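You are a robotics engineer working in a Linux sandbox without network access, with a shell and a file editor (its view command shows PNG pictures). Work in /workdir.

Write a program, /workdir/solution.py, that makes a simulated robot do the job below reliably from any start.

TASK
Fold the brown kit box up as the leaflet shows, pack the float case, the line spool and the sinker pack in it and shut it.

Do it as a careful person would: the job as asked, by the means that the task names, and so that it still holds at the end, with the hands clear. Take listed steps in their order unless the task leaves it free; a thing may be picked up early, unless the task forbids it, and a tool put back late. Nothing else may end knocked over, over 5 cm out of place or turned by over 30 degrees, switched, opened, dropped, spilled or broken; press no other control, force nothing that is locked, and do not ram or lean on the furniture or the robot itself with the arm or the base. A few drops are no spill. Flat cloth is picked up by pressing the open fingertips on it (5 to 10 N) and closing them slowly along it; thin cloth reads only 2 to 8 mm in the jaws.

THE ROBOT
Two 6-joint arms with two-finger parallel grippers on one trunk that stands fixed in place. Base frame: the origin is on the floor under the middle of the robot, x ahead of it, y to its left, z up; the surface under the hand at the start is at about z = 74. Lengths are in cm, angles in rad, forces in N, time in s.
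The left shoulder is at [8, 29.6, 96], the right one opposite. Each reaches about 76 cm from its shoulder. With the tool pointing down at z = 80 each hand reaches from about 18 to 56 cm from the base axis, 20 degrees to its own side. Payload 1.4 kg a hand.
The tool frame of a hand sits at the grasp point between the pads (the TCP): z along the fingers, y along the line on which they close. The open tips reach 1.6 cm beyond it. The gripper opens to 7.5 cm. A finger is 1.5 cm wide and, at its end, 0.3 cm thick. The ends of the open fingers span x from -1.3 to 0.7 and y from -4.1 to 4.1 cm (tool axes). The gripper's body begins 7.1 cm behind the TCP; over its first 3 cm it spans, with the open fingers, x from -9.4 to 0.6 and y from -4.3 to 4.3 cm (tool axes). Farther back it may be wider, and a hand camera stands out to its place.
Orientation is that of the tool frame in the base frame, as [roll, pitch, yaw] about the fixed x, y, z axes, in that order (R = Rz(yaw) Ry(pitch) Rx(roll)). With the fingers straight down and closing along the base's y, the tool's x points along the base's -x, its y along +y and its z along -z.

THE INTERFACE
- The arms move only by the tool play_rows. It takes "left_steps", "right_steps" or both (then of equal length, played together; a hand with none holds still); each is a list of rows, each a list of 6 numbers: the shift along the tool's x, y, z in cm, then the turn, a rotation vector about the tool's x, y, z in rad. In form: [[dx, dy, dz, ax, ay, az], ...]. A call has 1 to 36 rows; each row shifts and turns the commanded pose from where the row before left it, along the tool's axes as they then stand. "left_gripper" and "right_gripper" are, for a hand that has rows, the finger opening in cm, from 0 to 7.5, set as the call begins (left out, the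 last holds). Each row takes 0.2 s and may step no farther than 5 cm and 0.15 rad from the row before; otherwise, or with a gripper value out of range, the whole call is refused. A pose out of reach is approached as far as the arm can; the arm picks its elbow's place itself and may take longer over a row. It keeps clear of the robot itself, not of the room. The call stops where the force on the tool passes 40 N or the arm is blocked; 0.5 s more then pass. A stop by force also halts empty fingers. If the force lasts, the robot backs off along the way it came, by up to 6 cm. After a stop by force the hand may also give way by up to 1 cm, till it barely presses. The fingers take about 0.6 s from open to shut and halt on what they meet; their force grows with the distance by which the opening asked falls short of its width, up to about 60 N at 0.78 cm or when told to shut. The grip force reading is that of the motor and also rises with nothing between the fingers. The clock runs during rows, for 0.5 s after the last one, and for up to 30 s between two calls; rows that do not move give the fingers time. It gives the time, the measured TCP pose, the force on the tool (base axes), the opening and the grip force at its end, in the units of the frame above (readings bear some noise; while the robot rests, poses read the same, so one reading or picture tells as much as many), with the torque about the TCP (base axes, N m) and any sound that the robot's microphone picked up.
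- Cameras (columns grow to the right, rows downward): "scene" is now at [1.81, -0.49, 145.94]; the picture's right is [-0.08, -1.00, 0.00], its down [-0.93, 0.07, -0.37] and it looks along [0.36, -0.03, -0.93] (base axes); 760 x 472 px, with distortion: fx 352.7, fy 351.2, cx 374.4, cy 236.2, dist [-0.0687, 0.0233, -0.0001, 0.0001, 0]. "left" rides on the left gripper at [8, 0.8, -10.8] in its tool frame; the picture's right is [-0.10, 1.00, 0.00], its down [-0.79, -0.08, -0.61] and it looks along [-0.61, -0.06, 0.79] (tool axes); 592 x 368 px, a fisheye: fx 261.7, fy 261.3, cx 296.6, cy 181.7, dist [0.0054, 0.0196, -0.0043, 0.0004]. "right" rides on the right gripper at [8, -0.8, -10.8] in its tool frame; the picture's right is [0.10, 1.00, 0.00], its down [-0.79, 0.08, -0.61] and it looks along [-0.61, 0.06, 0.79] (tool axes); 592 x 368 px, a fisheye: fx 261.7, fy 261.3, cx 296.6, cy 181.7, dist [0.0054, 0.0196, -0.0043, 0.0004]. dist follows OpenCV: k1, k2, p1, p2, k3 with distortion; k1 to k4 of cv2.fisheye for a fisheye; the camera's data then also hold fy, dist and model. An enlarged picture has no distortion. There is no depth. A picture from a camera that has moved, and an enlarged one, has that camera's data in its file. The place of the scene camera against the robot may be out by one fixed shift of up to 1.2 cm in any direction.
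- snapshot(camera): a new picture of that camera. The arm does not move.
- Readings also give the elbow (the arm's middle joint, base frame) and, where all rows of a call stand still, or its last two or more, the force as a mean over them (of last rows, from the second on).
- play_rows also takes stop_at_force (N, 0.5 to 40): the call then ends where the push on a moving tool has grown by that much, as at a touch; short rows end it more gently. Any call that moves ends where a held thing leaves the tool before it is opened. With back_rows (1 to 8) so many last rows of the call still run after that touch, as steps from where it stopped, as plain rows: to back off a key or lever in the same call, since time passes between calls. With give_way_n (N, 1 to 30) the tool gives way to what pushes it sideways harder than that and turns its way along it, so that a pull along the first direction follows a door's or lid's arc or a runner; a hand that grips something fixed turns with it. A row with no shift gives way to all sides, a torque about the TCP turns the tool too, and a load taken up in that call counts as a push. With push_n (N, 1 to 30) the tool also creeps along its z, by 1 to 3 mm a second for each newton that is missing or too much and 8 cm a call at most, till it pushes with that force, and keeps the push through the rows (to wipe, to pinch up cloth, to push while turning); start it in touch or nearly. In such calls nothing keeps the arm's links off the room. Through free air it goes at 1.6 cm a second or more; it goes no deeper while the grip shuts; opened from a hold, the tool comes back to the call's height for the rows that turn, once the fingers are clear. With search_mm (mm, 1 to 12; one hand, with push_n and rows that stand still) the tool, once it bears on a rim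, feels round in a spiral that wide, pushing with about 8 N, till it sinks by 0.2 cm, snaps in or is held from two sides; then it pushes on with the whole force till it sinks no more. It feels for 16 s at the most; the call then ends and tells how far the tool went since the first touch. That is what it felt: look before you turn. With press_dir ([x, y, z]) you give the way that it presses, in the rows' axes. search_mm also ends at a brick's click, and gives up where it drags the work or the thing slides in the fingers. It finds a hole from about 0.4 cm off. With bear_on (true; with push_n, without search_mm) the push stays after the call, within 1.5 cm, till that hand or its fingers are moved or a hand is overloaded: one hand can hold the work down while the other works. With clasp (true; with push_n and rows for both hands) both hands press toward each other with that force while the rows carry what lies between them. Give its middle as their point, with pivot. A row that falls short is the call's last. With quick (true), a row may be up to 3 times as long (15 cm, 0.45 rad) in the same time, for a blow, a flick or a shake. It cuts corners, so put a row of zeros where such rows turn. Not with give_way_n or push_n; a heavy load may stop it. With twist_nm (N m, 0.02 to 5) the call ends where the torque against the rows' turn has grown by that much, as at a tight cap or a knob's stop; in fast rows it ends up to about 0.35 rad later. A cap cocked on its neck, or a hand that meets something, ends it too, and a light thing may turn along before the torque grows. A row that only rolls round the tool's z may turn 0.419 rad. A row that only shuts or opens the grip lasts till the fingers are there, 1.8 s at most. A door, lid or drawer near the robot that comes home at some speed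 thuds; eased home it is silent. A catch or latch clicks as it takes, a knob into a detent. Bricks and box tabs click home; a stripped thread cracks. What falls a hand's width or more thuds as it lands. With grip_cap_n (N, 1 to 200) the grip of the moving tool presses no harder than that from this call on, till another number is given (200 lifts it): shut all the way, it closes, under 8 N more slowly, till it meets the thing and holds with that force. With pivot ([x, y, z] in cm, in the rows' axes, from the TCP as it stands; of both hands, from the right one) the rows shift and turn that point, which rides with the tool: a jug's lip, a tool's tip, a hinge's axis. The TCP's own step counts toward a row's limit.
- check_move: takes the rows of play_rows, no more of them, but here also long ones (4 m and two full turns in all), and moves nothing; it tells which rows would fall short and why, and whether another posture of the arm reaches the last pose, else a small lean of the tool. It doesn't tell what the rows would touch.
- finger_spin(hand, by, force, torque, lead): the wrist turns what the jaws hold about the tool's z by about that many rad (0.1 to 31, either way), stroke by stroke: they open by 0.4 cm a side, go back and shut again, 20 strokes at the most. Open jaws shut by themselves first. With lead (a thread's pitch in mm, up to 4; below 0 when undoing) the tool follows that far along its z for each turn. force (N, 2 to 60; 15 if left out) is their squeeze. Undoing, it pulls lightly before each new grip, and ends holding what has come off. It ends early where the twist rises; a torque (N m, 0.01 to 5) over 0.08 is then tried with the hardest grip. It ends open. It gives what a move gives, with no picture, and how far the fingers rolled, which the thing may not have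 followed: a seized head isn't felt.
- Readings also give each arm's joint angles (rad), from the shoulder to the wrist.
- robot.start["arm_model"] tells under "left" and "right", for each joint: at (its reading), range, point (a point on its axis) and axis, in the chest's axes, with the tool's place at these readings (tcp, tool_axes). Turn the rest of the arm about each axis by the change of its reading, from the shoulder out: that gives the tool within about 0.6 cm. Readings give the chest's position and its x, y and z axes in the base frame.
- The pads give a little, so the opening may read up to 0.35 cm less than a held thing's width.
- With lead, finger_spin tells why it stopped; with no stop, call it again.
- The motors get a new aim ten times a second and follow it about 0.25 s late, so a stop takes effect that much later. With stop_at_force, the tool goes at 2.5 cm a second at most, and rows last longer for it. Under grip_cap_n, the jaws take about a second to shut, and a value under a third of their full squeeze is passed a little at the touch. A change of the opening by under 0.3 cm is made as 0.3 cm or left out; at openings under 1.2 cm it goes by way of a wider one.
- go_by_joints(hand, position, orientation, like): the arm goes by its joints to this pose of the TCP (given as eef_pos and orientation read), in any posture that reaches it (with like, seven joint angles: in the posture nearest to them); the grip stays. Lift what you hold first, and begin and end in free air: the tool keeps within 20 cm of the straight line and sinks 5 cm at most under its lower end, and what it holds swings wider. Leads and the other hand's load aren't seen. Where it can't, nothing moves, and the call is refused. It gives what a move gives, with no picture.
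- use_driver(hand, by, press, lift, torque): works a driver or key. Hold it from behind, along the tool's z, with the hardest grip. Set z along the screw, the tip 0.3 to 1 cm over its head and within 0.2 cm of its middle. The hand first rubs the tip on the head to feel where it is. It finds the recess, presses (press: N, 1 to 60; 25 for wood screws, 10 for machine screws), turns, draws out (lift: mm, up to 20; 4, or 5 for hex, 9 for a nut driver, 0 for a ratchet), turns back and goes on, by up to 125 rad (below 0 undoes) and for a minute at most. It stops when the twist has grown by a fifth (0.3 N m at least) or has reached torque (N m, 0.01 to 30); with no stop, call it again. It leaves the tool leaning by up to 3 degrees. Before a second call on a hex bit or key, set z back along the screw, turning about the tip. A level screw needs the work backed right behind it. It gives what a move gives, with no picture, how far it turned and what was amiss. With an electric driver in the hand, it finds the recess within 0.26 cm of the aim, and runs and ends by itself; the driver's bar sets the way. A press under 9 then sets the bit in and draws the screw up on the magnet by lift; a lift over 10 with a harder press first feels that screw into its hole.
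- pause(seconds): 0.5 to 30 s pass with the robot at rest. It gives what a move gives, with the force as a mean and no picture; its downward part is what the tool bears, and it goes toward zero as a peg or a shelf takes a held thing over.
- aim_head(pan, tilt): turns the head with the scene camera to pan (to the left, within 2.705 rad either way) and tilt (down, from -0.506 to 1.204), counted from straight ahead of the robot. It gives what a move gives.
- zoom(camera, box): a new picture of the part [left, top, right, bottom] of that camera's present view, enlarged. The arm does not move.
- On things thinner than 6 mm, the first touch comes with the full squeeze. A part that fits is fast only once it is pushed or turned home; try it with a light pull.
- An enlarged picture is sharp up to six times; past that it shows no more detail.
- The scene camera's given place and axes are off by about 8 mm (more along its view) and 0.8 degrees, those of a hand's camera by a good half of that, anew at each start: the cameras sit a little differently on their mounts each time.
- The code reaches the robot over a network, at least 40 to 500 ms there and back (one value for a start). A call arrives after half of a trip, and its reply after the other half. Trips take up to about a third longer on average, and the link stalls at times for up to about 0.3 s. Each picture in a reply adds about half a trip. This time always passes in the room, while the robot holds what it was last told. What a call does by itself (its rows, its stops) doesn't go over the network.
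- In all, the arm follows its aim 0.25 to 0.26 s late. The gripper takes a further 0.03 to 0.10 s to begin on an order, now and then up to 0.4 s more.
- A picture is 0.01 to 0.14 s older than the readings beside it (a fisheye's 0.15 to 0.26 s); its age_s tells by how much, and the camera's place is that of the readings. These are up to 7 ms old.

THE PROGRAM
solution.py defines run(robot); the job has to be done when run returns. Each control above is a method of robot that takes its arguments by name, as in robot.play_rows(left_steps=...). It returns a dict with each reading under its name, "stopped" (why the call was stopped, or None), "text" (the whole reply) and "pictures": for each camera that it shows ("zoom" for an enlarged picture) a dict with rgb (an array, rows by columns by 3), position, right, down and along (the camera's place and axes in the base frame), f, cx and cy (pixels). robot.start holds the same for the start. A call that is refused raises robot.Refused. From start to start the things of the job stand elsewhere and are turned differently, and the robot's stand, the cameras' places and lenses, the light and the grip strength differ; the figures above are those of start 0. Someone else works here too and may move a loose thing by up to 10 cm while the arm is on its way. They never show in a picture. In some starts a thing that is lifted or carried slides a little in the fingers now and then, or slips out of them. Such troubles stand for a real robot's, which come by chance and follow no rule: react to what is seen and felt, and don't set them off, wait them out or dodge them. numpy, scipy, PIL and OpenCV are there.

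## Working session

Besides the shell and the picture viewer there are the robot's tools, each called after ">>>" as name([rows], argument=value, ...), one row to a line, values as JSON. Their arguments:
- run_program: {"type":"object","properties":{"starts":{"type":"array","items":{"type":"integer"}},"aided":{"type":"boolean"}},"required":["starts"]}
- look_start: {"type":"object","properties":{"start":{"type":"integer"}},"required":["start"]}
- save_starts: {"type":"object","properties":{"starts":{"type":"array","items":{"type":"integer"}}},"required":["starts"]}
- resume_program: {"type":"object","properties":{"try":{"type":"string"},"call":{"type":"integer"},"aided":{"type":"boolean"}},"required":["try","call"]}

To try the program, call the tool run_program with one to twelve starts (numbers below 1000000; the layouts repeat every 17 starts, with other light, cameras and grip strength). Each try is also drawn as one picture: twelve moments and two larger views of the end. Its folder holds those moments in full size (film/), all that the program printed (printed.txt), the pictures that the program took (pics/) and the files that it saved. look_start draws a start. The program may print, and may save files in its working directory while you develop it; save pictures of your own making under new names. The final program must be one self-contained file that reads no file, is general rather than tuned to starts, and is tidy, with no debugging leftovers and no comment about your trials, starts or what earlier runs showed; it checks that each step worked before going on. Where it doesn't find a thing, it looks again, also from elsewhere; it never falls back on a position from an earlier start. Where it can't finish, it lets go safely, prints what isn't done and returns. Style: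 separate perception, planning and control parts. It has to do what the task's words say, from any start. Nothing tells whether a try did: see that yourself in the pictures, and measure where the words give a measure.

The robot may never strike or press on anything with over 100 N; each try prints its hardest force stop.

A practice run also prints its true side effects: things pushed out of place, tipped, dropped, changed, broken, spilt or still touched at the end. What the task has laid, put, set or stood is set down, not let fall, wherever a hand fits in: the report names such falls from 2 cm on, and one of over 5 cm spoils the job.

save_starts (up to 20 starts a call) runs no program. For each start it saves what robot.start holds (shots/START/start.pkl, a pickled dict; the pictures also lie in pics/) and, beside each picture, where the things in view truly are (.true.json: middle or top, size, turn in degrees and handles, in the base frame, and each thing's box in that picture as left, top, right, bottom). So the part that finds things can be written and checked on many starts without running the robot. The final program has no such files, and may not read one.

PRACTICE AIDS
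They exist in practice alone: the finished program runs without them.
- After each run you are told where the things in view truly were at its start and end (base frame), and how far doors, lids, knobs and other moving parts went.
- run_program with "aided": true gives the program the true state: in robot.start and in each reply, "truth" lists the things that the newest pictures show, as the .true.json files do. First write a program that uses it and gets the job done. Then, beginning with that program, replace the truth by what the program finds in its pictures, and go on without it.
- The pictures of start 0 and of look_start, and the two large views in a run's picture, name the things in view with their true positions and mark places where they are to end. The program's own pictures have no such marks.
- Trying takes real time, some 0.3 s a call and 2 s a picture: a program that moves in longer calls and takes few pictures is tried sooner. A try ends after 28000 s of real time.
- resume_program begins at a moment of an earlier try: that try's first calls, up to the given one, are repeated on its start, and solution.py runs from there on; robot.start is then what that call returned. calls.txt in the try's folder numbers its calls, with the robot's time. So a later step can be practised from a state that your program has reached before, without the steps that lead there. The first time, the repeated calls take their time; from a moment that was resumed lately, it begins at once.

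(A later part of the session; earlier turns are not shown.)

```bash
cd /workdir && cat src/d_kin.py && sed -n 1,330p src/e_plan.py
```

```text
# ======================================================================================
# Planning: kinematics
# ======================================================================================

class Kinematics:
    """One arm: a base joint, three parallel pitch joints, a wrist yaw and a roll."""

    JOINTS = [0, 1, 3, 4, 5, 6]
    STIFFNESS = vec(80, 80, 80, 10, 10, 10) * 100     # N cm / rad

    def __init__(self, start, hand):
        model, chest = start["arm_model"][hand], np.array(start["chest axes"]).T
        origin = np.array(start["chest position"])
        self.limits, self.mount = np.array(model["range"])[self.JOINTS], (np.zeros(3), np.eye(3))
        self.points = np.array(model["point"])[self.JOINTS] @ chest.T + origin
        self.axes = np.array([unit(chest @ a) for a in np.array(model["axis"])[self.JOINTS]])
        self.tool = (chest @ model["tcp"] + origin,
                     Rotation.from_matrix(chest @ np.array(model["tool_axes"]).T).as_matrix())
        self.tool, self.points, self.axes = self.chain(-np.array(model["at"])[self.JOINTS])
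        self.wrist = self.points[4] + self.axes[4] * (self.axes[4] @ (self.points[5] - self.points[4]))
        ahead = unit(cross(self.axes[1], UP))
        self.plane = np.column_stack([ahead, cross(UP, ahead), UP])
        self.in_plane = [complex(*((p - self.points[0]) @ self.plane)[[2, 0]]) for p in (*self.points[1:4], self.wrist)]

    def chain(self, q):
        """Tool pose, and a point and the direction of each joint's axis."""
        (t, R), points, axes = self.mount, np.zeros((6, 3)), np.zeros((6, 3))
        for i in range(6):
            points[i], axes[i] = R @ self.points[i] + t, R @ self.axes[i]
            step = rot(axes[i] * q[i])
            R, t = step @ R, step @ (t - points[i]) + points[i]
        return (R @ self.tool[0] + t, R @ self.tool[1]), points, axes

    @property
    def drift(self):
        """How far the arm's foot stands from where the robot takes it to be."""
        return self.mount[0] + self.mount[1] @ self.points[0] - self.points[0]

    def pose(self, q):
        return self.chain(q)[0]

    def solve(self, pose):
        """Elbow-up joint angles of a tool pose, and their least distance from a limit (rad)."""
        D = self.mount[1].T @ pose[1] @ self.tool[1].T
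        wrist = (pose[0] - self.mount[0]) @ self.mount[1] + D @ (self.wrist - self.tool[0]) - self.points[0]
        F = self.plane
        x, y, z = wrist @ F
        heading = np.arctan2(y, x)
        M = rot(-UP * heading) @ F.T @ D @ F
        s = np.sign(self.axes[4] @ F[:, 0])
        yaw = np.arccos(np.clip(M[1, 1], -1, 1))
        pitch, roll = np.arctan2(s * M[0, 1], s * M[2, 1]), np.arctan2(s * M[1, 0], -s * M[1, 2])
        shoulder, elbow, joint, centre = self.in_plane
        upper, fore = elbow - shoulder, joint - elbow
        span = complex(z, np.hypot(x, y)) - (centre - joint) * np.exp(1j * pitch) - shoulder
        cosine = (abs(span) ** 2 - abs(upper) ** 2 - abs(fore) ** 2) / (2 * abs(upper) * abs(fore))
        bend = np.arccos(np.clip(cosine, -1, 1))
        q2 = bend - np.angle(fore / upper)
        q1 = np.angle(span / (upper + fore * np.exp(1j * q2)))
        q = vec(heading * np.sign(self.axes[0] @ UP), q1, q2, pitch - q1 - q2, yaw, roll)
        q = (q + np.pi) % (2 * np.pi) - np.pi
        room = min((q - self.limits[:, 0]).min(), (self.limits[:, 1] - q).min())
        return q, min(room, 2 * (0.97 - cosine))

    def pushing(self, pose, force, at=None):
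        """The aim under which the soft arm stands at `pose` and exerts `force` at `at`."""
        q, _ = self.solve(pose)
        before, points, axes = self.chain(q)
        at = pose[0] + 1.6 * pose[1][:, 2] if at is None else at
        return carried(pose, before, self.pose(q + np.cross(axes, at - points) @ force / self.STIFFNESS))


class Calibration:
    """An arm's errors: the zeros of its joints, the shift and turn of its camera, and the shift and tilt of its mount.

    The mount's shift is counted from that with which the tool's place reads right in the middle of its range."""

    SPREAD = np.repeat([0.005, 0.012, 0.05, 0.35, 0.006, 0.25, 0.012], [1, 2, 3, 3, 3, 3, 2])
    CAMERA, MIDDLE = vec(8, 0, -10.8), vec(0, 0.6, 1.6, 0.94, 1.57, 0)

    def __init__(self, model, errors=0 * SPREAD):
        self.model, self.errors, self.zeros, self.arm = model, errors, errors[:6], copy.copy(model)
        tilt = rot((*errors[15:], 0))
        self.arm.mount = model.pose(self.MIDDLE)[0] + errors[12:15] - tilt @ model.pose(self.MIDDLE + self.zeros)[0], tilt
        self.arm.limits = model.limits + self.zeros[:, None]

    def true(self, read, joints):
        return carried(read, self.model.pose(joints), self.arm.pose(joints + self.zeros))

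    def read(self, pose, q, ahead):
        """What a true pose with the true joint angles `q` reads as, with the joints turned on by `ahead`."""
        return carried(pose, self.arm.pose(q), self.model.pose(q - self.zeros + ahead))

    def view(self, read, joints):
        """The motion (shift, rotation) that takes what the camera sees at these readings to where it is."""
        p, R = self.true(read, joints)
        D = R @ rot(self.errors[9:12]) @ read[1].T
        return p + R @ (self.CAMERA + self.errors[6:9]) - D @ (read[0] + read[1] @ self.CAMERA), D


def calibrate(models, sightings, box, doubt=(1, 1, 0.015)):
    """Both arms' calibrations and the box's place, from (hand, read pose, joints, box as seen) sightings."""
    def unpack(x):
        arms = {hand: Calibration(models[hand], errors) for hand, errors in zip(HANDS, x[:-3].reshape(2, -1))}
        return arms, box.moved((*x[-3:-1], 0), rot(UP * x[-1]))

    def misfit(x):
        arms, place = unpack(x)
        rows = []
        for hand, read, joints, seen in sightings:
            shift, D = arms[hand].view(read, joints)
            near = vec(*box.local(read[0])[:2], 0)
            rows += [(shift + D @ seen.point(*near) - place.point(*near)) / 0.15,
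                     np.degrees(rotvec(D @ seen.R @ place.R.T)) / 0.4]
        return np.concatenate(rows + [x / spread])

    spread = np.r_[Calibration.SPREAD, Calibration.SPREAD, doubt]
    result = least_squares(misfit, 0 * spread, x_scale=spread, loss="soft_l1", max_nfev=15)
    return (*unpack(result.x), np.linalg.norm(result.fun[:-len(spread)].reshape(-1, 6), axis=1))

# ======================================================================================
# Planning: reach and clearance
# ======================================================================================

PLATE_X, PLATE_Z = 16.8, 87.5      # front edge and middle height of the plate that carries the arms
FINGER = np.array([(0, 0.2, 1.2), (0.2, 0.4, -0.6), (-2.3, 0.2, -0.6), (0.2, 0.8, -2.4), (-2, 0.7, -2.4), (-4.1, 0.2, -2.4),
                   (0.2, 1.4, -4.8), (-3, 1.4, -4.8), (-6.5, 0.2, -4.8)])
HAND = np.array([(x, y, z, 1.0) for x in (-8.4, -5.7, -3.1, -0.4) for y in (-3.3, 0, 3.3) for z in (-8.1, -10.5)]
                + [(8, 0, -10.8, 2.0), (5.5, 0, -12.5, 1.3), (2.5, 0, -12.5, 1.3), (-4.4, 0, -13, 3.5), (-4.4, 0, -16.6, 4.3)])
PARKED = {hand: (vec(24, 42 * s, 100), frame(-UP, vec(-1, 0, 0))) for hand, s in zip(HANDS, (1, -1))}
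NO_LOAD = np.zeros((0, 3))
NO_BOX = Box((0, 0, 0), np.eye(3))                 # stands in for the box till it is found
IMPOSSIBLE = 9.0
LEAST_LIFT = 8                                     # the lid's angle from which a finger gets under the flap
OVERFOLD = 144
CARRIED = {"back": 0, "lid": 20, "flap": 32}       # the lid's posture while the flap serves as a handle
LOWERED = {"back": 0, "lid": 4, "flap": 44}
FRONT_HELD = {"front": 8, "top": 14, "inner": 14}  # the front's postures while a hand pinches the inner wall
FRONT_UP = {"front": 91, "top": 8, "inner": 8}
FRONT_LET_GO = {"front": 55, "top": 7, "inner": 7}
FRONT_DONE = {"front": 90, "top": 80, "inner": 100, "side+": 89, "side-": 89, "front ear+": 90, "front ear-": 90}
BACK_UP = {"back": 92, "lid": 0, "flap": -10}      # the lid's postures while the back wall and the flap are folded
BACK_LET_GO = {"back": 45, "lid": 12, "flap": 0}
BACK_REST = {"back": 35, "lid": 16, "flap": 0}
FLAP_OVER = {"back": 28, "lid": 4, "flap": 128}
PITCH = 10
SIDE = {1: "side+", -1: "side-"}


class Stance:
    """An arm with its tool at a pose, as a set of balls: the fingers, what they carry, the hand, the arm."""

    def __init__(self, kinematics, pose, opening, touching, load):
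        self.kinematics, self.pose, self.opening, self.touching, self.load = kinematics, pose, opening, touching, load
        self.joints, self.room = kinematics.solve(pose)

    def balls(self):
        shoulder, elbow, wrist = self.kinematics.chain(self.joints)[1][1:4]
        finger = FINGER + (0, self.opening / 2, 0)
        on_tool = np.vstack([finger, finger * (1, -1, 1), self.load, HAND[:, :3]])
        centres = np.vstack([self.pose[0] + on_tool @ self.pose[1].T,
                             np.linspace(wrist, elbow, 6), np.linspace(elbow, shoulder, 5)[1:4]])
        return centres, np.r_[[0.4] * (2 * len(FINGER) + len(self.load)), HAND[:, 3], 4.8, 3.8, 3.8, 4.0, 5.0, 5.8, 4.5, 4.2, 4.2]

    def from_plate(self):
        """The gaps between the plate that carries the arms and the balls up to the wrist."""
        centres, radii = (part[:-7] for part in self.balls)
        ahead = centres[:, 0] - PLATE_X - max(0, self.kinematics.drift[0])
        return np.hypot(np.maximum(ahead, 0), np.maximum(abs(centres[:, 2] - PLATE_Z) - 1.5, 0)) - 1.2 - radii


class Room:
    """The table, what lies on it, and the arms above it."""

    def __init__(self, kinematics, table):
        self.kinematics, self.table, self.items = kinematics, table, {}
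        self.loads = dict.fromkeys(HANDS, NO_LOAD)
        self.whim, self.dice = 0.0, np.random.default_rng(0)      # how much chance has to say in the choice of places

    def stance(self, hand, pose, opening=0.3, *touching):
        return Stance(self.kinematics[hand], pose, opening, touching, self.loads[hand])

    def holding(self, grip, box):
        also = {"front": ("top", "inner", "front ear+", "front ear-"), "wing": ("flap",)}.get(grip.panel.rstrip("+-"), ())
        return self.stance(grip.hand, grip.pose(box), 0.3, grip.panel, *also)

    def reaching(self, grip, box, steep, back=0.0):
        return self.stance(grip.hand, backed(grip.steep(box, steep), back), grip.opening(steep), grip.panel)

    def within_reach(self, hand, pose):
        stance = self.stance(hand, pose)
        return stance.room > 0.03 and stance.from_plate().min() > 0

    def crowding(self, box):
        """How near the box comes to the items, the leaflet and the table's edge: 0 is clear, 1 is in touch."""
        gap = min((box.distance(item.outline()).min() for item in self.items.values()), default=9)
        corners = np.vstack(box.solids())
        plate = np.maximum(corners[:, 0] - PLATE_X, PLATE_Z - 2 - corners[:, 2]).min()
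        return max(0.0, 1 - min(gap, plate, self.table.clearance(corners).min()) / 3, 1 - (box.origin[0] - self.table.edge - 3) / 5)

    def strain(self, box, stance, beside=None):
        """How tight a stance is: 0 is easy, 1 is at a limit or in touch with something."""
        worst = 1 - stance.room / 0.2
        if worst >= 1:
            return worst
        centres, radii = stance.balls
        near, fingers = centres[:-7], 2 * len(FINGER)
        height, free = near[:, 2] - TABLE_Z, fingers if stance.touching else 0
        gaps = self.table.clearance(near)
        gaps[free:] = np.minimum(gaps, height)[free:]
        for item in self.items.values():
            if item.name not in stance.touching:
                gaps = np.minimum(gaps, item.distance(near))
        gaps = np.minimum(gaps, np.r_[box.distance(near[:fingers], stance.touching) + bool(free), box.distance(near[fingers:])])
        worst = max(worst, 1 - min((gaps - radii[:-7]).min(), stance.from_plate().min()) / 2)
        if beside is not None:
            others, other_radii = beside.balls
            apart = np.linalg.norm(centres[:, None] - others, axis=2) - radii[:, None] - other_radii
            worst = max(worst, 1 - (apart.min() - 1) / 4)
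        return max(worst, 0.0)

    def worst(self, moments):
        """The cost of the tightest of several (box, stance[, the other arm's stance]) moments."""
        worst = 0.0
        for moment in moments:
            worst = max(worst, self.strain(*moment))
            if worst > 0.85:
                return IMPOSSIBLE
        return worst + 2 * worst ** 3


def sweep(kinematics, a, b, step=3.5):
    """Poses from `a` (left out) to `b` along which the joints turn evenly."""
    qa, qb = kinematics.solve(a)[0], kinematics.solve(b)[0]
    n = max(1, int(np.ceil(max(abs(qb - qa).max() / 0.11, np.linalg.norm(b[0] - a[0]) / step))))
    return [kinematics.pose(qa + (qb - qa) * i / n) for i in range(1, n)] + [b]


def route(room, box, hand, a, b, opening, beside):
    """Poses that take a hand from `a` to `b` through free air."""
    kinematics, rng = room.kinematics[hand], np.random.default_rng(0)

    def strain(pose):
        stance = room.stance(hand, pose, opening)
        stance.room *= 2.5
        return room.strain(box, stance, beside)

    def exits(end):
        """Short straight moves away from an end of the route that are no tighter than the end."""
        limit, found = max(0.5, strain(end) + 0.1), [[]]
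        for way in (UP, -end[1][:, 2]):
            line = list(itertools.takewhile(lambda pose: strain(pose) < limit,
                                            (shifted(end, way * 3 * i) for i in range(1, 8))))
            found += [line[:n] for n in (1, 2, 4, 7) if n <= len(line)]
        return found

    def tightness(i, j):
        poses = sweep(kinematics, stops[i], stops[j])[:-1]
        strains = list(itertools.takewhile(lambda value: value < 0.8, (strain(poses[k]) for k in rng.permutation(len(poses)))))
        return max(strains, default=0) if len(strains) == len(poses) else 1

    outs, backs = exits(a), exits(b)
    stops = [([a] + out)[-1] for out in outs] + [([b] + back)[-1] for back in backs]
    ends = np.array([kinematics.solve(pose)[0] for pose in (a, b)])
    detours = [shifted(pose, height * UP) for pose in stops for height in (8, 16)] + [PARKED[hand]]
    detours += [kinematics.pose(rng.dirichlet((1, 1)) @ ends + rng.normal(0, 0.45, 6)) for _ in range(100)]
    stops += [pose for pose in detours if strain(pose) < 0.25][:50]
    joints, points = np.array([kinematics.solve(pose)[0] for pose in stops]), np.array([pose[0] for pose in stops])
    source, sink = len(stops), len(stops) + 1
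    rows = np.full((sink + 1, sink + 1), np.inf)
    rows[:source, :source] = 6 + np.maximum(abs(joints[:, None] - joints).max(2) / 0.11, np.linalg.norm(points[:, None] - points, axis=2) / 3.5)
    rows[source, :len(outs)] = [1 + len(out) for out in outs]
    rows[len(outs):len(outs) + len(backs), sink] = [1 + len(back) for back in backs]
    checked = set()
    for _ in range(600):
        before, way = dijkstra(rows, indices=source, return_predecessors=True)[1], [sink]
        if before[sink] < 0:
            break
        while before[way[0]] != source:
            way.insert(0, before[way[0]])
        legs = list(zip(way, way[1:-1]))
        if checked.issuperset(legs):
            out, back = outs[way[0]], backs[way[-2] - len(outs)]
            return out + [pose for i, j in legs for pose in sweep(kinematics, stops[i], stops[j])] + back[-2::-1] + [b] * bool(back)
        for leg in set(legs) - checked:
            checked.add(leg)
            tight = tightness(*leg)
            rows[leg] += np.inf if tight >= 0.8 else 150 * max(0, tight - 0.35)
    raise Trouble(f"no free way for the {hand} hand")


def cheapest(options, rate, what=None):
    """The (cost, option) of least total, from (cost, option) pairs and a rating that adds to the cost."""
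    best = (IMPOSSIBLE, None)
    for cost, option in sorted(options, key=lambda pair: pair[0]):
        if cost >= best[0]:
            break
        best = min(best, (cost + rate(option), option), key=lambda pair: pair[0])
    if what and best[1] is None:
        raise Trouble(f"no way to {what}")
    return best


# ======================================================================================
# Planning: grips on the box
# ======================================================================================

class Grip:
    """Jaws on the two faces of a panel.  They come over the free edge at `edge` (flat blank's u, v),
    which faces `outward`, lean by `lean` along that edge, and reach `depth` into the panel."""

    EDGES = {"side": (13.77, 0, 1, 0), "front ear": (13.6, -11.3, 1, 0), "back ear": (13.6, 11.3, 1, 0),
             "wing": (10.7, 27.05, 0, 1), "flap": (0, 33.0, 0, 1), "inner": (0, -18.93, 0, -1), "front": (0, -13.25, 0, -1)}

    def __init__(self, hand, panel, along, lean, facing, depth=2.3):
        self.hand, self.panel, self.along, self.lean, self.facing, self.depth = hand, panel, along, lean, facing, depth
        u, v, *outward = vec(*self.EDGES[panel.rstrip("+-")]) * np.tile((-1 if panel[-1] == "-" else 1, 1), 2)
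        self.outward = vec(*outward, 0)
        self.sideways = cross(self.outward, UP)
        self.edge = vec(u, v, CARD / 2 + 0.34 * (panel == "front")) + along * self.sideways
        self.R = frame(-self.outward * cosd(lean) - self.sideways * sind(lean), self.sideways * facing)

    def __repr__(self):
        return f"{self.hand} {self.panel} along {self.along} lean {self.lean} facing {self.facing}"

    def pose(self, box):
        shift, R = box.place(self.panel)
        return tool_at(shift + R @ (self.edge - self.depth * self.outward), R @ self.R)

    def settle(self, box, pose):
        """Note where on the panel the jaws have really closed."""
        shift, R = box.place(self.panel)
        tip, fingers = R.T @ (pose[0] + 1.6 * pose[1][:, 2] - shift), R.T @ pose[1][:, 2]
        self.edge = vec(*tip[:2], self.edge[2]) + self.depth * self.outward
        self.R = rot(UP * np.arctan2(cross(self.R[:, 2], fingers)[2], self.R[:, 2] @ fingers)) @ self.R

    @staticmethod
    def opening(steep):
        return 7.5 if steep > 10 else 4.0

    def steep(self, box, by):
        """The pose with the open jaws round the edge, the hand standing `by` degrees steeper than the panel."""
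        if self.sideways @ PANELS[self.panel][2]:
            return self.pose(box.folded({self.panel: box.angles[self.panel] + by}))
        shift, R = box.place(self.panel)
        Q = R @ turn(cross(self.outward, UP), by)
        return tool_at(shift + R @ self.edge + Q @ (UP * by / 35 - self.depth * self.outward), Q @ self.R)


def orientations(leans=(-40, -20, 0, 20, 40), rolls=range(0, 360, 45)):
    """(cost, rotation) pairs of a hand that points more or less down."""
    for ahead, left, roll in itertools.product(leans, leans, rolls):
        down = -vec(np.tan(np.radians(ahead)), np.tan(np.radians(left)), 1)
        yield np.hypot(ahead, left) / 80, frame(down, vec(cosd(roll), sind(roll), 0))


class Press:
    """Shut fingertips that pin the box to the table, at the spot (u, v)."""

    def __init__(self, hand, R, spot):
        self.hand, self.R, self.spot = hand, R, spot
        self.on_tool = vec(0.05 - 0.5 * np.clip(R[2, 0] * 12, -1, 1), -0.3 * np.clip(R[2, 1] * 12, -1, 1), 1.6)

    def __repr__(self):
        return f"{self.hand} press {self.R[:, 2].round(2)} at {self.spot}"

    @classmethod
    def options(cls, hand, spots):
        return [(cost + abs(spot[0]) / 20, cls(hand, R, spot)) for cost, R in orientations() for spot in spots]

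    def pose(self, box, height=CARD):
        return tool_at(box.point(*self.spot, height), self.R, self.on_tool)

    def stance(self, room, box, height=CARD):
        return room.stance(self.hand, self.pose(box, height), 0, "base", *(("front", "top", "inner") * (self.spot[1] < -8)))


class Fork:
    """A hand on the box's middle line whose jaws close along v; it leans by `lean` toward +u."""

    def __init__(self, hand, lean, facing):
        self.hand, self.lean, self.facing = hand, lean, facing

    def __repr__(self):
        return f"{self.hand} fork lean {self.lean} facing {self.facing}"

    @classmethod
    def options(cls, hand, box):
        """The hand's camera is on the robot's side."""
        return [(abs(lean) / 50, cls(hand, lean, -np.sign(box.R[0, 0]))) for lean in range(-40, 41, 10)]

    def on_tool(self, toward_lid):
        """The lower corner of a fingertip that stands so far from the middle of the jaws."""
        return vec(0.05 + 0.5 * np.clip(self.lean * self.facing / 4, -1, 1), -self.facing * toward_lid, 1.6)

    def pose(self, box, point, tilt, toward_lid):
        """The pose with that fingertip at `point`, the hand tilted toward the front by `tilt`."""
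        across = box.way(1, 0, 0)
        R = turn(across, tilt) @ frame(box.way(-sind(self.lean), 0, -cosd(self.lean)), across * self.facing)
        return tool_at(point, R, self.on_tool(toward_lid))


class Drag:
    """Open fingertips that press on the flat blank, round `v` on its middle line, to slide and turn it."""

    def __init__(self, fork, v):
        self.fork, self.v = fork, v

    @classmethod
    def options(cls, box):
        return [(cost + abs(v - 7) / 40, cls(fork, v)) for hand in HANDS for cost, fork in Fork.options(hand, box) for v in (-3, 3, 19)]

    def pose(self, box, height=CARD):
        return self.fork.pose(box, box.point(0, self.v, height), 0, 0)

    def moments(self, room, box, place):
        for state, height in itertools.product((box, place), (CARD, 4)):
            yield state, room.stance(self.fork.hand, self.pose(state, height), 7.5, "base", "back", "lid")


class LidLift:
    """Raises the lid of the flat blank by friction, with the outer finger's pad against the flap's cut edge."""

    OPENING, TOP, LET_GO = 3.0, 44, 18

    def __init__(self, fork):
        self.fork, self.on_tool = fork, fork.on_tool(self.OPENING / 2)

    @staticmethod
    def bent(box, angle):
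        return box.folded({"back": 5 * sind(3 * angle), "lid": angle, "flap": 0.1 * angle})

    def pose(self, box, angle, beyond=0.0, height=0.0):
        point = self.bent(box, angle).on_panel("flap", 0, 33.0 + beyond, 0)
        return self.fork.pose(box, point + height * UP, 0.8 * angle - 7, self.OPENING / 2)

    def moments(self, room, box):
        for angle, height in ((self.TOP, 0), (0, 5), (0, 0), (self.TOP / 2, 0)):
            yield self.bent(box, angle), room.stance(self.fork.hand, self.pose(box, angle, height=height), self.OPENING, "flap"), None


class RollOver:
    """Rolls the inner wall over with one finger, while the other finger comes to back the front wall."""

    OPENING, CONTACT = 4.8, -17.1

    def __init__(self, fork):
        self.fork, self.on_tool = fork, fork.on_tool(self.OPENING / 2 + 0.2)
```

```bash
cd /workdir && sed -n 330,770p src/e_plan.py
```

```text
        self.fork, self.on_tool = fork, fork.on_tool(self.OPENING / 2 + 0.2)

    @staticmethod
    def bent(box, share):
        """From the box as it stands (0), by the upright front wall (1), to the level inner wall (2)."""
        ends = {"front": (90, 90), "top": (15, 45), "inner": (15, 45)}
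        return box.folded({name: np.interp(share, (0, 1, 2), (box.angles[name], *ends[name])) for name in ends})

    def pose(self, box, share, off=0.0):
        point = self.bent(box, share).on_panel("inner", 0, self.CONTACT, -off)
        return self.fork.pose(box, point, np.interp(share, (1, 2), (42, 30)), self.OPENING / 2 + 0.2)

    def astride(self, box, tilt, height, opening):
        return self.fork.pose(box, box.point(0, -8.3, height), tilt, -opening / 2)

    def moments(self, room, box, beside=None):
        hand, walls = self.fork.hand, ("inner", "top", "front")
        yield self.bent(box, 2), room.stance(hand, self.astride(box, 0, 2.3, 3.5), 3.5, *walls), beside
        for share, off in ((0, 3), (1, 0), (2, 0)):
            yield self.bent(box, share), room.stance(hand, self.pose(box, share, off), self.OPENING, *walls), beside


class Shutting:
    """One hand's open jaws sweep the lid over and end astride its hinge, where they back the box.
    The other hand's shut fingertips first back the front wall, and then tuck the flap in."""

    TILT, SPREAD, RAISED = 65, 29, 64      # the hand's greatest tilt; the lid's angles with the jaws spread, and for tucking
    TUCKED = {"back": 90, "lid": 76, "flap": 108}

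    def __init__(self, pusher, tucker):
        self.pusher, self.tucker = pusher, tucker
        self.on_pusher, self.on_tucker = pusher.on_tool(-3.9), tucker.on_tool(0.3)

    @classmethod
    def raising(cls, fork, box, off=0.0, opening=0.0):
        """The lower fingertip stands `off` behind the top of the upright back wall."""
        return fork.pose(box, box.point(0, 8.3 + off, 4.2), -cls.TILT, opening / 2)

    @staticmethod
    def pushing(fork, box, lid):
        """The lower fingertip stands on the upright back wall, and the upper one on the lid."""
        tilt = max(35, np.degrees(np.arccos(0.876 * sind(lid))))
        point = box.folded({"back": 90, "lid": lid}).on_panel("lid", 0, 13.26 + 7.65 * cosd(tilt) / sind(lid), 0)
        return fork.pose(box, point, -tilt, -3.9)

    @staticmethod
    def overhang(box):
        """How far behind the back wall's place the jaws are clear of the leaning lid."""
        return box.local(box.on_panel("lid", 0, 28.55))[1] - 8.3 - np.interp(box.angles["back"] + box.angles["lid"], (35, 60), (3, 6))

    @staticmethod
    def backing(fork, box, off=0.0):
        return fork.pose(box, box.point(0, -8.35 - off, 4.2), 45, 0.3)

    @staticmethod
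    def tucking(fork, box, off=0.0):
        return fork.pose(box, box.on_panel("flap", 0, 31.4, -off), 45, 0.3)

    @staticmethod
    def pressing(fork, box, height):
        return fork.pose(box, box.point(0, -5.8, 5.4 + height), 30, 0)

    @classmethod
    def pusher_moments(cls, room, box, fork):
        for lid in (cls.SPREAD, cls.RAISED, 88):
            yield (box.folded({"back": 90, "lid": lid}),
                   room.stance(fork.hand, cls.pushing(fork, box, lid), 7.5, "lid", "back", "back ear+", "back ear-"))
        yield box, room.stance(fork.hand, cls.raising(fork, box, cls.overhang(box)), 0, "lid")

    @classmethod
    def tucker_moments(cls, room, box, fork):
        raised, tucked = box.folded({"back": 90, "lid": cls.RAISED}), box.folded(cls.TUCKED)
        for state, pose in ((raised, cls.backing(fork, box, 2)), (raised, cls.tucking(fork, raised, 2)), (tucked, cls.tucking(fork, tucked))):
            yield state, room.stance(fork.hand, pose, 0, "flap", "front", "top", "inner", "front ear+", "front ear-", "lid")


class Pick:
    """Jaws astride an item, turned on it by `roll` and leaning about their own line by `lean`."""

    def __init__(self, hand, roll, lean):
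        self.hand, self.roll, self.lean = hand, roll, lean
        self.R = turn(UP, roll) @ frame(vec(sind(lean), 0, -cosd(lean)), vec(-1, 0, 0))

    def __repr__(self):
        return f"{self.hand} pick roll {self.roll} lean {self.lean}"

    @classmethod
    def options(cls, name):
        rolls = range(0, 360, 30 if name == "line spool" else 180)
        return [(abs(lean - 5) / 60, cls(hand, roll, lean)) for hand in HANDS for roll in rolls for lean in (-15, 0, 15, 30, 40)]

    def pose(self, item, height=0.0):
        low = 0.4 + 0.7 * abs(sind(self.lean)) - item.size[2] / 2
        return tool_at(item.centre + (low + height) * UP, item.R @ self.R)

    def load(self, item):
        p, R = self.pose(item)
        return (item.outline() - p) @ R

    def stance(self, room, item, height, opening):
        return room.stance(self.hand, self.pose(item, height), opening, item.name, "base")


# ======================================================================================
# Planning: the steps
# ======================================================================================

def places(room, box, near, shifts=(-9, -6, -3, 0, 3, 6, 9, 12, -12), turns=(0, -15, 15)):
    """(cost, box) pairs of free places on the table round the place `near`."""
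    for dx, dy, turned in itertools.product(shifts, shifts, turns):
        place = Box.on_table(near.origin[0] + dx, near.origin[1] + dy, near.yaw + turned, box.angles)
        crowding = room.crowding(place)
        if crowding < 0.8 or dx == dy == turned == 0:
            yield crowding + np.hypot(dx, dy) / 30 + abs(turned) / 100 + room.dice.uniform(0, room.whim), place


def middle(room, box):
    """The place at which both hands reach the box best."""
    return Box.on_table(max(39, room.table.edge + 8), np.clip(box.origin[1], -3, 3), 180 * round(box.yaw / 180))


def lid_hand(box):
    return "right" if box.way(0, 1, 0)[1] < 0 else "left"


def handle_options(hand, steeps=(25, 35)):
    return [(abs(lean) / 50 + abs(steep - 35 * (min(steeps) > 0)) / 60, (Grip(hand, "flap", 0, lean, facing), steep))
            for lean in (-30, -15, 0, 15, 30) for facing in (1, -1) for steep in steeps]


def rate_taking(room, box, grip, steep):
    return room.worst((box, room.reaching(grip, box, steep, back)) for back in (4, 0))


def plan_handle(room, box):
    return cheapest(handle_options(lid_hand(box)), lambda option: rate_taking(room, box, *option), "take the flap")[1]


def plan_front_handle(room, box):
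    grips = [(cost, Grip(fork.hand, "front", 0, -fork.lean, -fork.facing, 3.0)) for cost, fork in Fork.options(other(lid_hand(box)), box)]
    return cheapest(grips, lambda grip: room.worst([(box, room.holding(grip, box))]), "take the front wall")[1]


def plan_ear_handle(room, box):
    options = [option for ear in ("back ear+", "back ear-") for option in ear_options(lid_hand(box), ear) if option[1][1] == 0]
    return cheapest(options, lambda option: rate_taking(room, box, *option), "take a back ear")[1]


def rate_press(room, box, hand, spots, moments, given=None):
    """The cost of a hand's pinning the box down through the other hand's moments, and how it does so."""
    def rate(press):
        stance = press.stance(room, box)
        return room.worst([*((state, stance, beside) for state, beside, _ in moments), (box, press.stance(room, box, 7))])

    cost, press = (0, given) if given else cheapest(Press.options(hand, spots), rate)
    return (cost / 2 if press else IMPOSSIBLE), press


def rate_lid_lift(room, box):
    """The cost, how one hand pins the blank's base down, and how the other lifts its lid."""
    hand = lid_hand(box)
    crowding = max(room.crowding(LidLift.bent(box, angle)) for angle in (20, 32, LidLift.TOP))
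    cost, fork = cheapest(Fork.options(hand, box), lambda fork: room.worst(LidLift(fork).moments(room, box)))
    cost += cheapest(handle_options(hand), lambda option: rate_taking(room, box.folded({"lid": 17}), *option))[0]
    if cost >= IMPOSSIBLE or crowding > 0.85:
        return IMPOSSIBLE, None, None
    effort, press = rate_press(room, box, other(hand), [(0, 0)], [next(LidLift(fork).moments(room, box))])
    return cost + effort, press, LidLift(fork)


def plan_lid_lift(room, box):
    return feasible(rate_lid_lift(room, box), "lift the lid")


def plan_slide(room, box):
    """Where the flat blank should lie for its lid to be lifted, and the Drag that takes it there (None: it stays)."""
    found = {}

    def rate(place):
        cost = rate_lid_lift(room, place)[0]
        if cost < IMPOSSIBLE and place is not box:
            effort, found[place] = cheapest(Drag.options(box), lambda drag: room.worst(drag.moments(room, box, place)))
            return cost + effort / 2
        return cost

    options = [(0, box)] + [(1 + cost, place) for cost, place in places(room, box, middle(room, box), (-6, -3, 0, 3, 6, 9))]
    place = cheapest(options, rate, "lift the lid")[1]
    return place, found.get(place)


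def plan_side_wall(room, box, handle, side):
    """Where the handle hand shows a side wall to the other hand, and how the two then fold it.

    Returns the box's place, the grip, how steeply it is taken, and the box's roll at the begin and end."""
    panel, hand = SIDE[side], other(handle.hand)

    @functools.cache
    def rolled(place, degrees):
        state = place.rolled(side, degrees)
        holding = room.holding(handle, state)
        return state, holding, max(room.worst([(state, holding)]), IMPOSSIBLE * (room.crowding(state) > 1))

    @functools.cache
    def rate_pose(place, grip, roll, angle, steep, back):
        state, holding, strain = rolled(place, roll)
        state = state.folded({panel: angle})
        stance = room.reaching(grip, state, steep, back) if back or steep else room.holding(grip, state)
        return IMPOSSIBLE if strain >= IMPOSSIBLE else max(strain, room.worst([(state, stance, holding)]))

    def rate(option):
        place, grip, steep, up, down = option
        worst, begin = 0.0, box.angles[panel]
        for moment in ((down, OVERFOLD, 0, 0), (up, begin, steep, 4), (up, begin, steep, 0),
                       ((up + down) / 2, 85, 0, 4), ((up + down) / 2, 85, 0, 0)):
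            worst = max(worst, rate_pose(place, grip, *moment))
            if worst >= IMPOSSIBLE:
                break
        return worst

    grips = [Grip(hand, panel, -lean / 10, lean, facing) for lean in (-30, -15, 0, 15, 30) for facing in (1, -1)]
    options = [(cost + abs(grip.lean) / 100 + (up - down) / 120 + (steep - 35) / 50, (place, grip, steep, up, down))
               for cost, place in places(room, box, middle(room, box)) for grip in grips
               for up, steep in ((15, 35), (15, 45), (30, 45), (45, 45)) for down in (0, -20, -40)]
    return cheapest(options, rate, "fold the " + panel)[1]


def overfold(panel):
    return {"wing": 155, "back": 156}.get(panel[:4], OVERFOLD)


def ear_options(hand, ear):
    """(cost, (grip, steep)) pairs.  Jaws whose slanted side faces the crease lean away from it, clear of the wall."""
    away = PANELS[ear][2] @ Grip(hand, ear, 0, 0, 1).sideways
    grips = [(lean / 100, Grip(hand, ear, 0.2 * away, lean * away, -away, 2.0)) for lean in (0, 15)]
    grips += [(abs(lean - 20) / 100, Grip(hand, ear, 0.5 * away, lean * away, away, 1.7)) for lean in (20, 30, 40)]
    return [(cost + steep / 100, (grip, steep)) for cost, grip in grips for steep in (0, 25)]


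def ear_moments(room, box, grip, steep, beside=None):
    for back in (0, 4):
        yield box, room.reaching(grip, box, steep, back), beside
    for angle in (overfold(grip.panel), 45, 90):
        state = box.folded({grip.panel: angle})
        yield state, room.holding(grip, state), beside


def plan_rolling_in(room, box, handle, ear):
    """Where the handle hand holds the box, and how the other hand rolls an ear or a wing in."""
    found = {}

    def rate(place):
        holding = room.holding(handle, place)
        strain = room.worst([(place, holding)])
        if strain < IMPOSSIBLE:
            cost, found[place] = cheapest(ear_options(other(handle.hand), ear),
                                          lambda option: room.worst(ear_moments(room, place, *option, holding)))
            return strain + cost
        return IMPOSSIBLE

    place = cheapest(places(room, box, middle(room, box), (-6, -3, 0, 3, 6, 9), (0, -15, 15, -30, 30, -45, 45)), rate, "fold the " + ear)[1]
    return (place, *found[place])


def rate_back_ears(room, box, press=None):
    """The cost, how one hand pins the box down, and the (grip, steep) with which the other rolls each back ear in."""
    hand, total, ways, moments = lid_hand(box), 0.0, {}, []
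    beside = press and press.stance(room, box)
    for ear in ("back ear+", "back ear-"):
        if box.angles[ear] < 85:
            cost, ways[ear] = cheapest(ear_options(hand, ear), lambda option: room.worst(ear_moments(room, box, *option, beside)))
            if cost >= IMPOSSIBLE:
                return IMPOSSIBLE, None, None
            total, moments = total + cost, moments + list(ear_moments(room, box, *ways[ear]))
    effort, press = rate_press(room, box, other(hand), [(0, -11.5)], moments, press)
    return total + effort, press, ways


def rate_front(room, box, press=None):
    """The cost, how one hand pins the box down, and the grip and the fork with which the other folds the front."""
    def lifting(grip):
        for posture in (FRONT_UP, FRONT_HELD, FRONT_LET_GO):
            yield box.folded(posture), room.holding(grip, box.folded(posture)), None
        for back in (4, 0):
            yield box.pitched(PITCH), room.reaching(grip, box.pitched(PITCH), 20, back), None

    hand, flat = other(lid_hand(box)), box.angles["front"] < 30
    raised = box.folded(FRONT_LET_GO) if flat else box
    grips = [(abs(lean) / 50, Grip(hand, "inner", 0, lean, facing)) for lean in (-30, -15, 0, 15, 30) for facing in (1, -1)]
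    one, grip = cheapest(grips, lambda grip: room.worst(lifting(grip))) if flat else (0, None)
    two, fork = cheapest(Fork.options(hand, box), lambda fork: room.worst(RollOver(fork).moments(room, raised)))
    if one + two >= IMPOSSIBLE:
        return IMPOSSIBLE, None, None, None
    moments = [next(RollOver(fork).moments(room, raised))] + ([next(lifting(grip))] if flat else [])
    effort, press = rate_press(room, box, other(hand), [(u, v) for u in (-2.5, 0, 2.5) for v in (1.5, 3)], moments, press)
    return one + two + effort, press, grip, fork


def feasible(rating, what):
    if rating[0] >= IMPOSSIBLE:
        raise Trouble(f"no way to {what}")
    return rating[1:]


def plan_back_ears(room, box, press):
    return feasible(rate_back_ears(room, box, press), "fold the back ears")


def plan_front(room, box, press=None):
    return feasible(rate_front(room, box, press), "fold the front wall")


def plan_rest_place(room, box, handle):
    """Where the handle hand leaves the box for its back ears and its front wall."""
    def rate(place):
        cost = room.worst([(place, room.holding(handle, place))])
        if cost < IMPOSSIBLE:
            cost += rate_back_ears(room, place.folded({"lid": 13, "flap": 20}))[0]
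        if cost < IMPOSSIBLE:
            cost += rate_front(room, place.folded({"back ear+": 90, "back ear-": 90}))[0]
        return cost

    return cheapest(places(room, box, middle(room, box), (-6, -3, 0, 3, 6), (0, -15, 15, -30, 30)), rate, "set the box down")[1]


def plan_flap_grip(room, box, handle, postures):
    """Where the handle hand holds the box, and how the other hand takes the flap and leads it through some postures."""
    found = {}

    def moments(place, grip, steep, holding):
        for posture in postures:
            yield place.folded(posture), room.holding(grip, place.folded(posture)), holding
        for back in (4, 0):
            yield place, room.reaching(grip, place, steep, back), holding

    def rate(place):
        holding = room.holding(handle, place)
        strain = room.worst([(place, holding)])
        if strain < IMPOSSIBLE:
            options = handle_options(other(handle.hand), (0, 20) if box.angles["back"] + box.angles["lid"] > 40 else (25, 35))
            cost, found[place] = cheapest(options, lambda option: room.worst(moments(place, *option, holding)))
            return strain + cost
        return IMPOSSIBLE

    place = cheapest(places(room, box, middle(room, box), (-6, -3, 0, 3, 6, 9), (0, -15, 15, -30, 30)), rate, "take the flap")[1]
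    return (place, *found[place])


def rate_shutting(room, box):
    one, pusher = cheapest(Fork.options(lid_hand(box), box), lambda fork: room.worst(Shutting.pusher_moments(room, box, fork)))
    two, tucker = cheapest(Fork.options(other(lid_hand(box)), box), lambda fork: room.worst(Shutting.tucker_moments(room, box, fork)))
    return one + two, pusher, tucker


def plan_shutting(room, box):
    return Shutting(*feasible(rate_shutting(room, box), "shut the lid"))


def in_box(name, slot, box, turned):
    return Item(name, *box.point(*slot, 0)[:2], box.yaw + turned, CARD)


def rate_item(room, box, item, lay):
    """The cost, how a hand picks an item, and how it is turned at its goal, which `lay(box, turned)` gives."""
    @functools.cache
    def taking(pick):
        return room.worst((box, pick.stance(room, item, height, 7.5)) for height in (0, 7))

    def rate(option):
        pick, turned = option
        if taking(pick) >= IMPOSSIBLE:
            return IMPOSSIBLE
        return taking(pick) + room.worst((box, pick.stance(room, lay(box, turned), height, item.size[1] + 0.6)) for height in (0, 7))

    turns = range(0, 360, 180 if item.name == "float case" else 90)
    cost, option = cheapest([(cost, (pick, turned - pick.roll * (item.name == "line spool")))
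                             for cost, pick in Pick.options(item.name) for turned in turns], rate)
    return cost, *(option or (None, None))


def plan_item(room, box, item, lay):
    return feasible(rate_item(room, box, item, lay), "move the " + item.name)


def plan_slot(room, box, name, packed):
    """The (u, v) of an item's place in the box, given name -> (u, v) of the items that are in it."""
    def rate(layout):
        return sum(np.linalg.norm(layout[name] - vec(*slot)) / 3 for name, slot in packed.items()) + sum(
            min(3, rate_item(room, box, item, functools.partial(in_box, name, layout[name]))[0]) / (1 + 3 * len(packed))
            for name, item in room.items.items())

    layouts = [(0, {"float case": (0, 3.4 * v), "line spool": (3.5 * u, -2.9 * v), "sinker pack": (-3.5 * u, -2.9 * v)})
               for u in (1, -1) for v in (1, -1)]
    return min(layouts, key=lambda option: rate(option[1]))[1][name]


def plan_clearing(room, box):
    """name -> (x, y) of a free spot, for the items that leave the box no room to be folded in."""
    def gap(item, place):
        return place.distance(item.outline()).min()

    centre = middle(room, box)
    choices = [Box.on_table(centre.origin[0], y, centre.yaw).folded(LOWERED) for y in range(-4, 5, 2)]
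    place = min(choices, key=lambda place: (sum(gap(item, place) < 1.5 for item in room.items.values()), abs(place.origin[1] - box.origin[1])))
    spots = {}
    for name, item in room.items.items():
        if gap(item, place) < 1.5:
            moved = [Item(name, *(item.centre[:2] + by), item.yaw) for by in itertools.product(range(-12, 13, 3), range(-24, 25, 3))]
            free = [spot for spot in moved if room.table.margin(spot.outline()).min() > 2.5 and min(gap(spot, place), gap(spot, box)) > 4.5
                    and all(thing is item or thing.distance(spot.outline()).min() > 5 for thing in room.items.values())]
            if free:
                spots[name] = min(free, key=lambda spot: np.linalg.norm(spot.centre - item.centre)).centre[:2]
    return spots


def plan_last_place(room, box, handle):
    """Where the handle hand leaves the box to be packed and shut."""
    def rate(place):
        cost = room.worst([(place, room.holding(handle, place))])
        return cost if cost >= IMPOSSIBLE else cost + rate_shutting(room, place)[0]

    return cheapest(places(room, box, middle(room, box), (-6, -3, 0, 3, 6), (0, -15, 15)), rate, "set the box down")[1]


def plan_views(room, box, hand, count=7):
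    """Tool poses, as unlike one another as can be, from which a hand's camera sees the flat blank."""
    rng, stances = np.random.default_rng(0), []
    for _ in range(500):
        ahead, left, roll = rng.uniform((-1.0, -1.0, 0), (1.0, 1.0, 360))
        R = frame(-vec(ahead, left, 1), vec(cosd(roll), sind(roll), 0))
        along = R @ vec(-0.61, 0, 0.79)
        eye = box.point(*rng.uniform((-8, -10), (8, 22)), 0) - along * rng.uniform(24, 30)
        stance = room.stance(hand, tool_at(eye, R, Calibration.CAMERA), 7.5)
        if along[2] < -0.55 and stance.pose[0][2] > TABLE_Z + 7 and room.strain(box, stance) < 0.1:
            stances.append(stance)
    chosen = stances[:1]
    while len(chosen) < min(count, len(stances)):
        chosen.append(max(stances, key=lambda s: min(np.linalg.norm(s.joints - t.joints) for t in chosen)))
    return [stance.pose for stance in sorted(chosen, key=lambda stance: stance.joints[5])]
```

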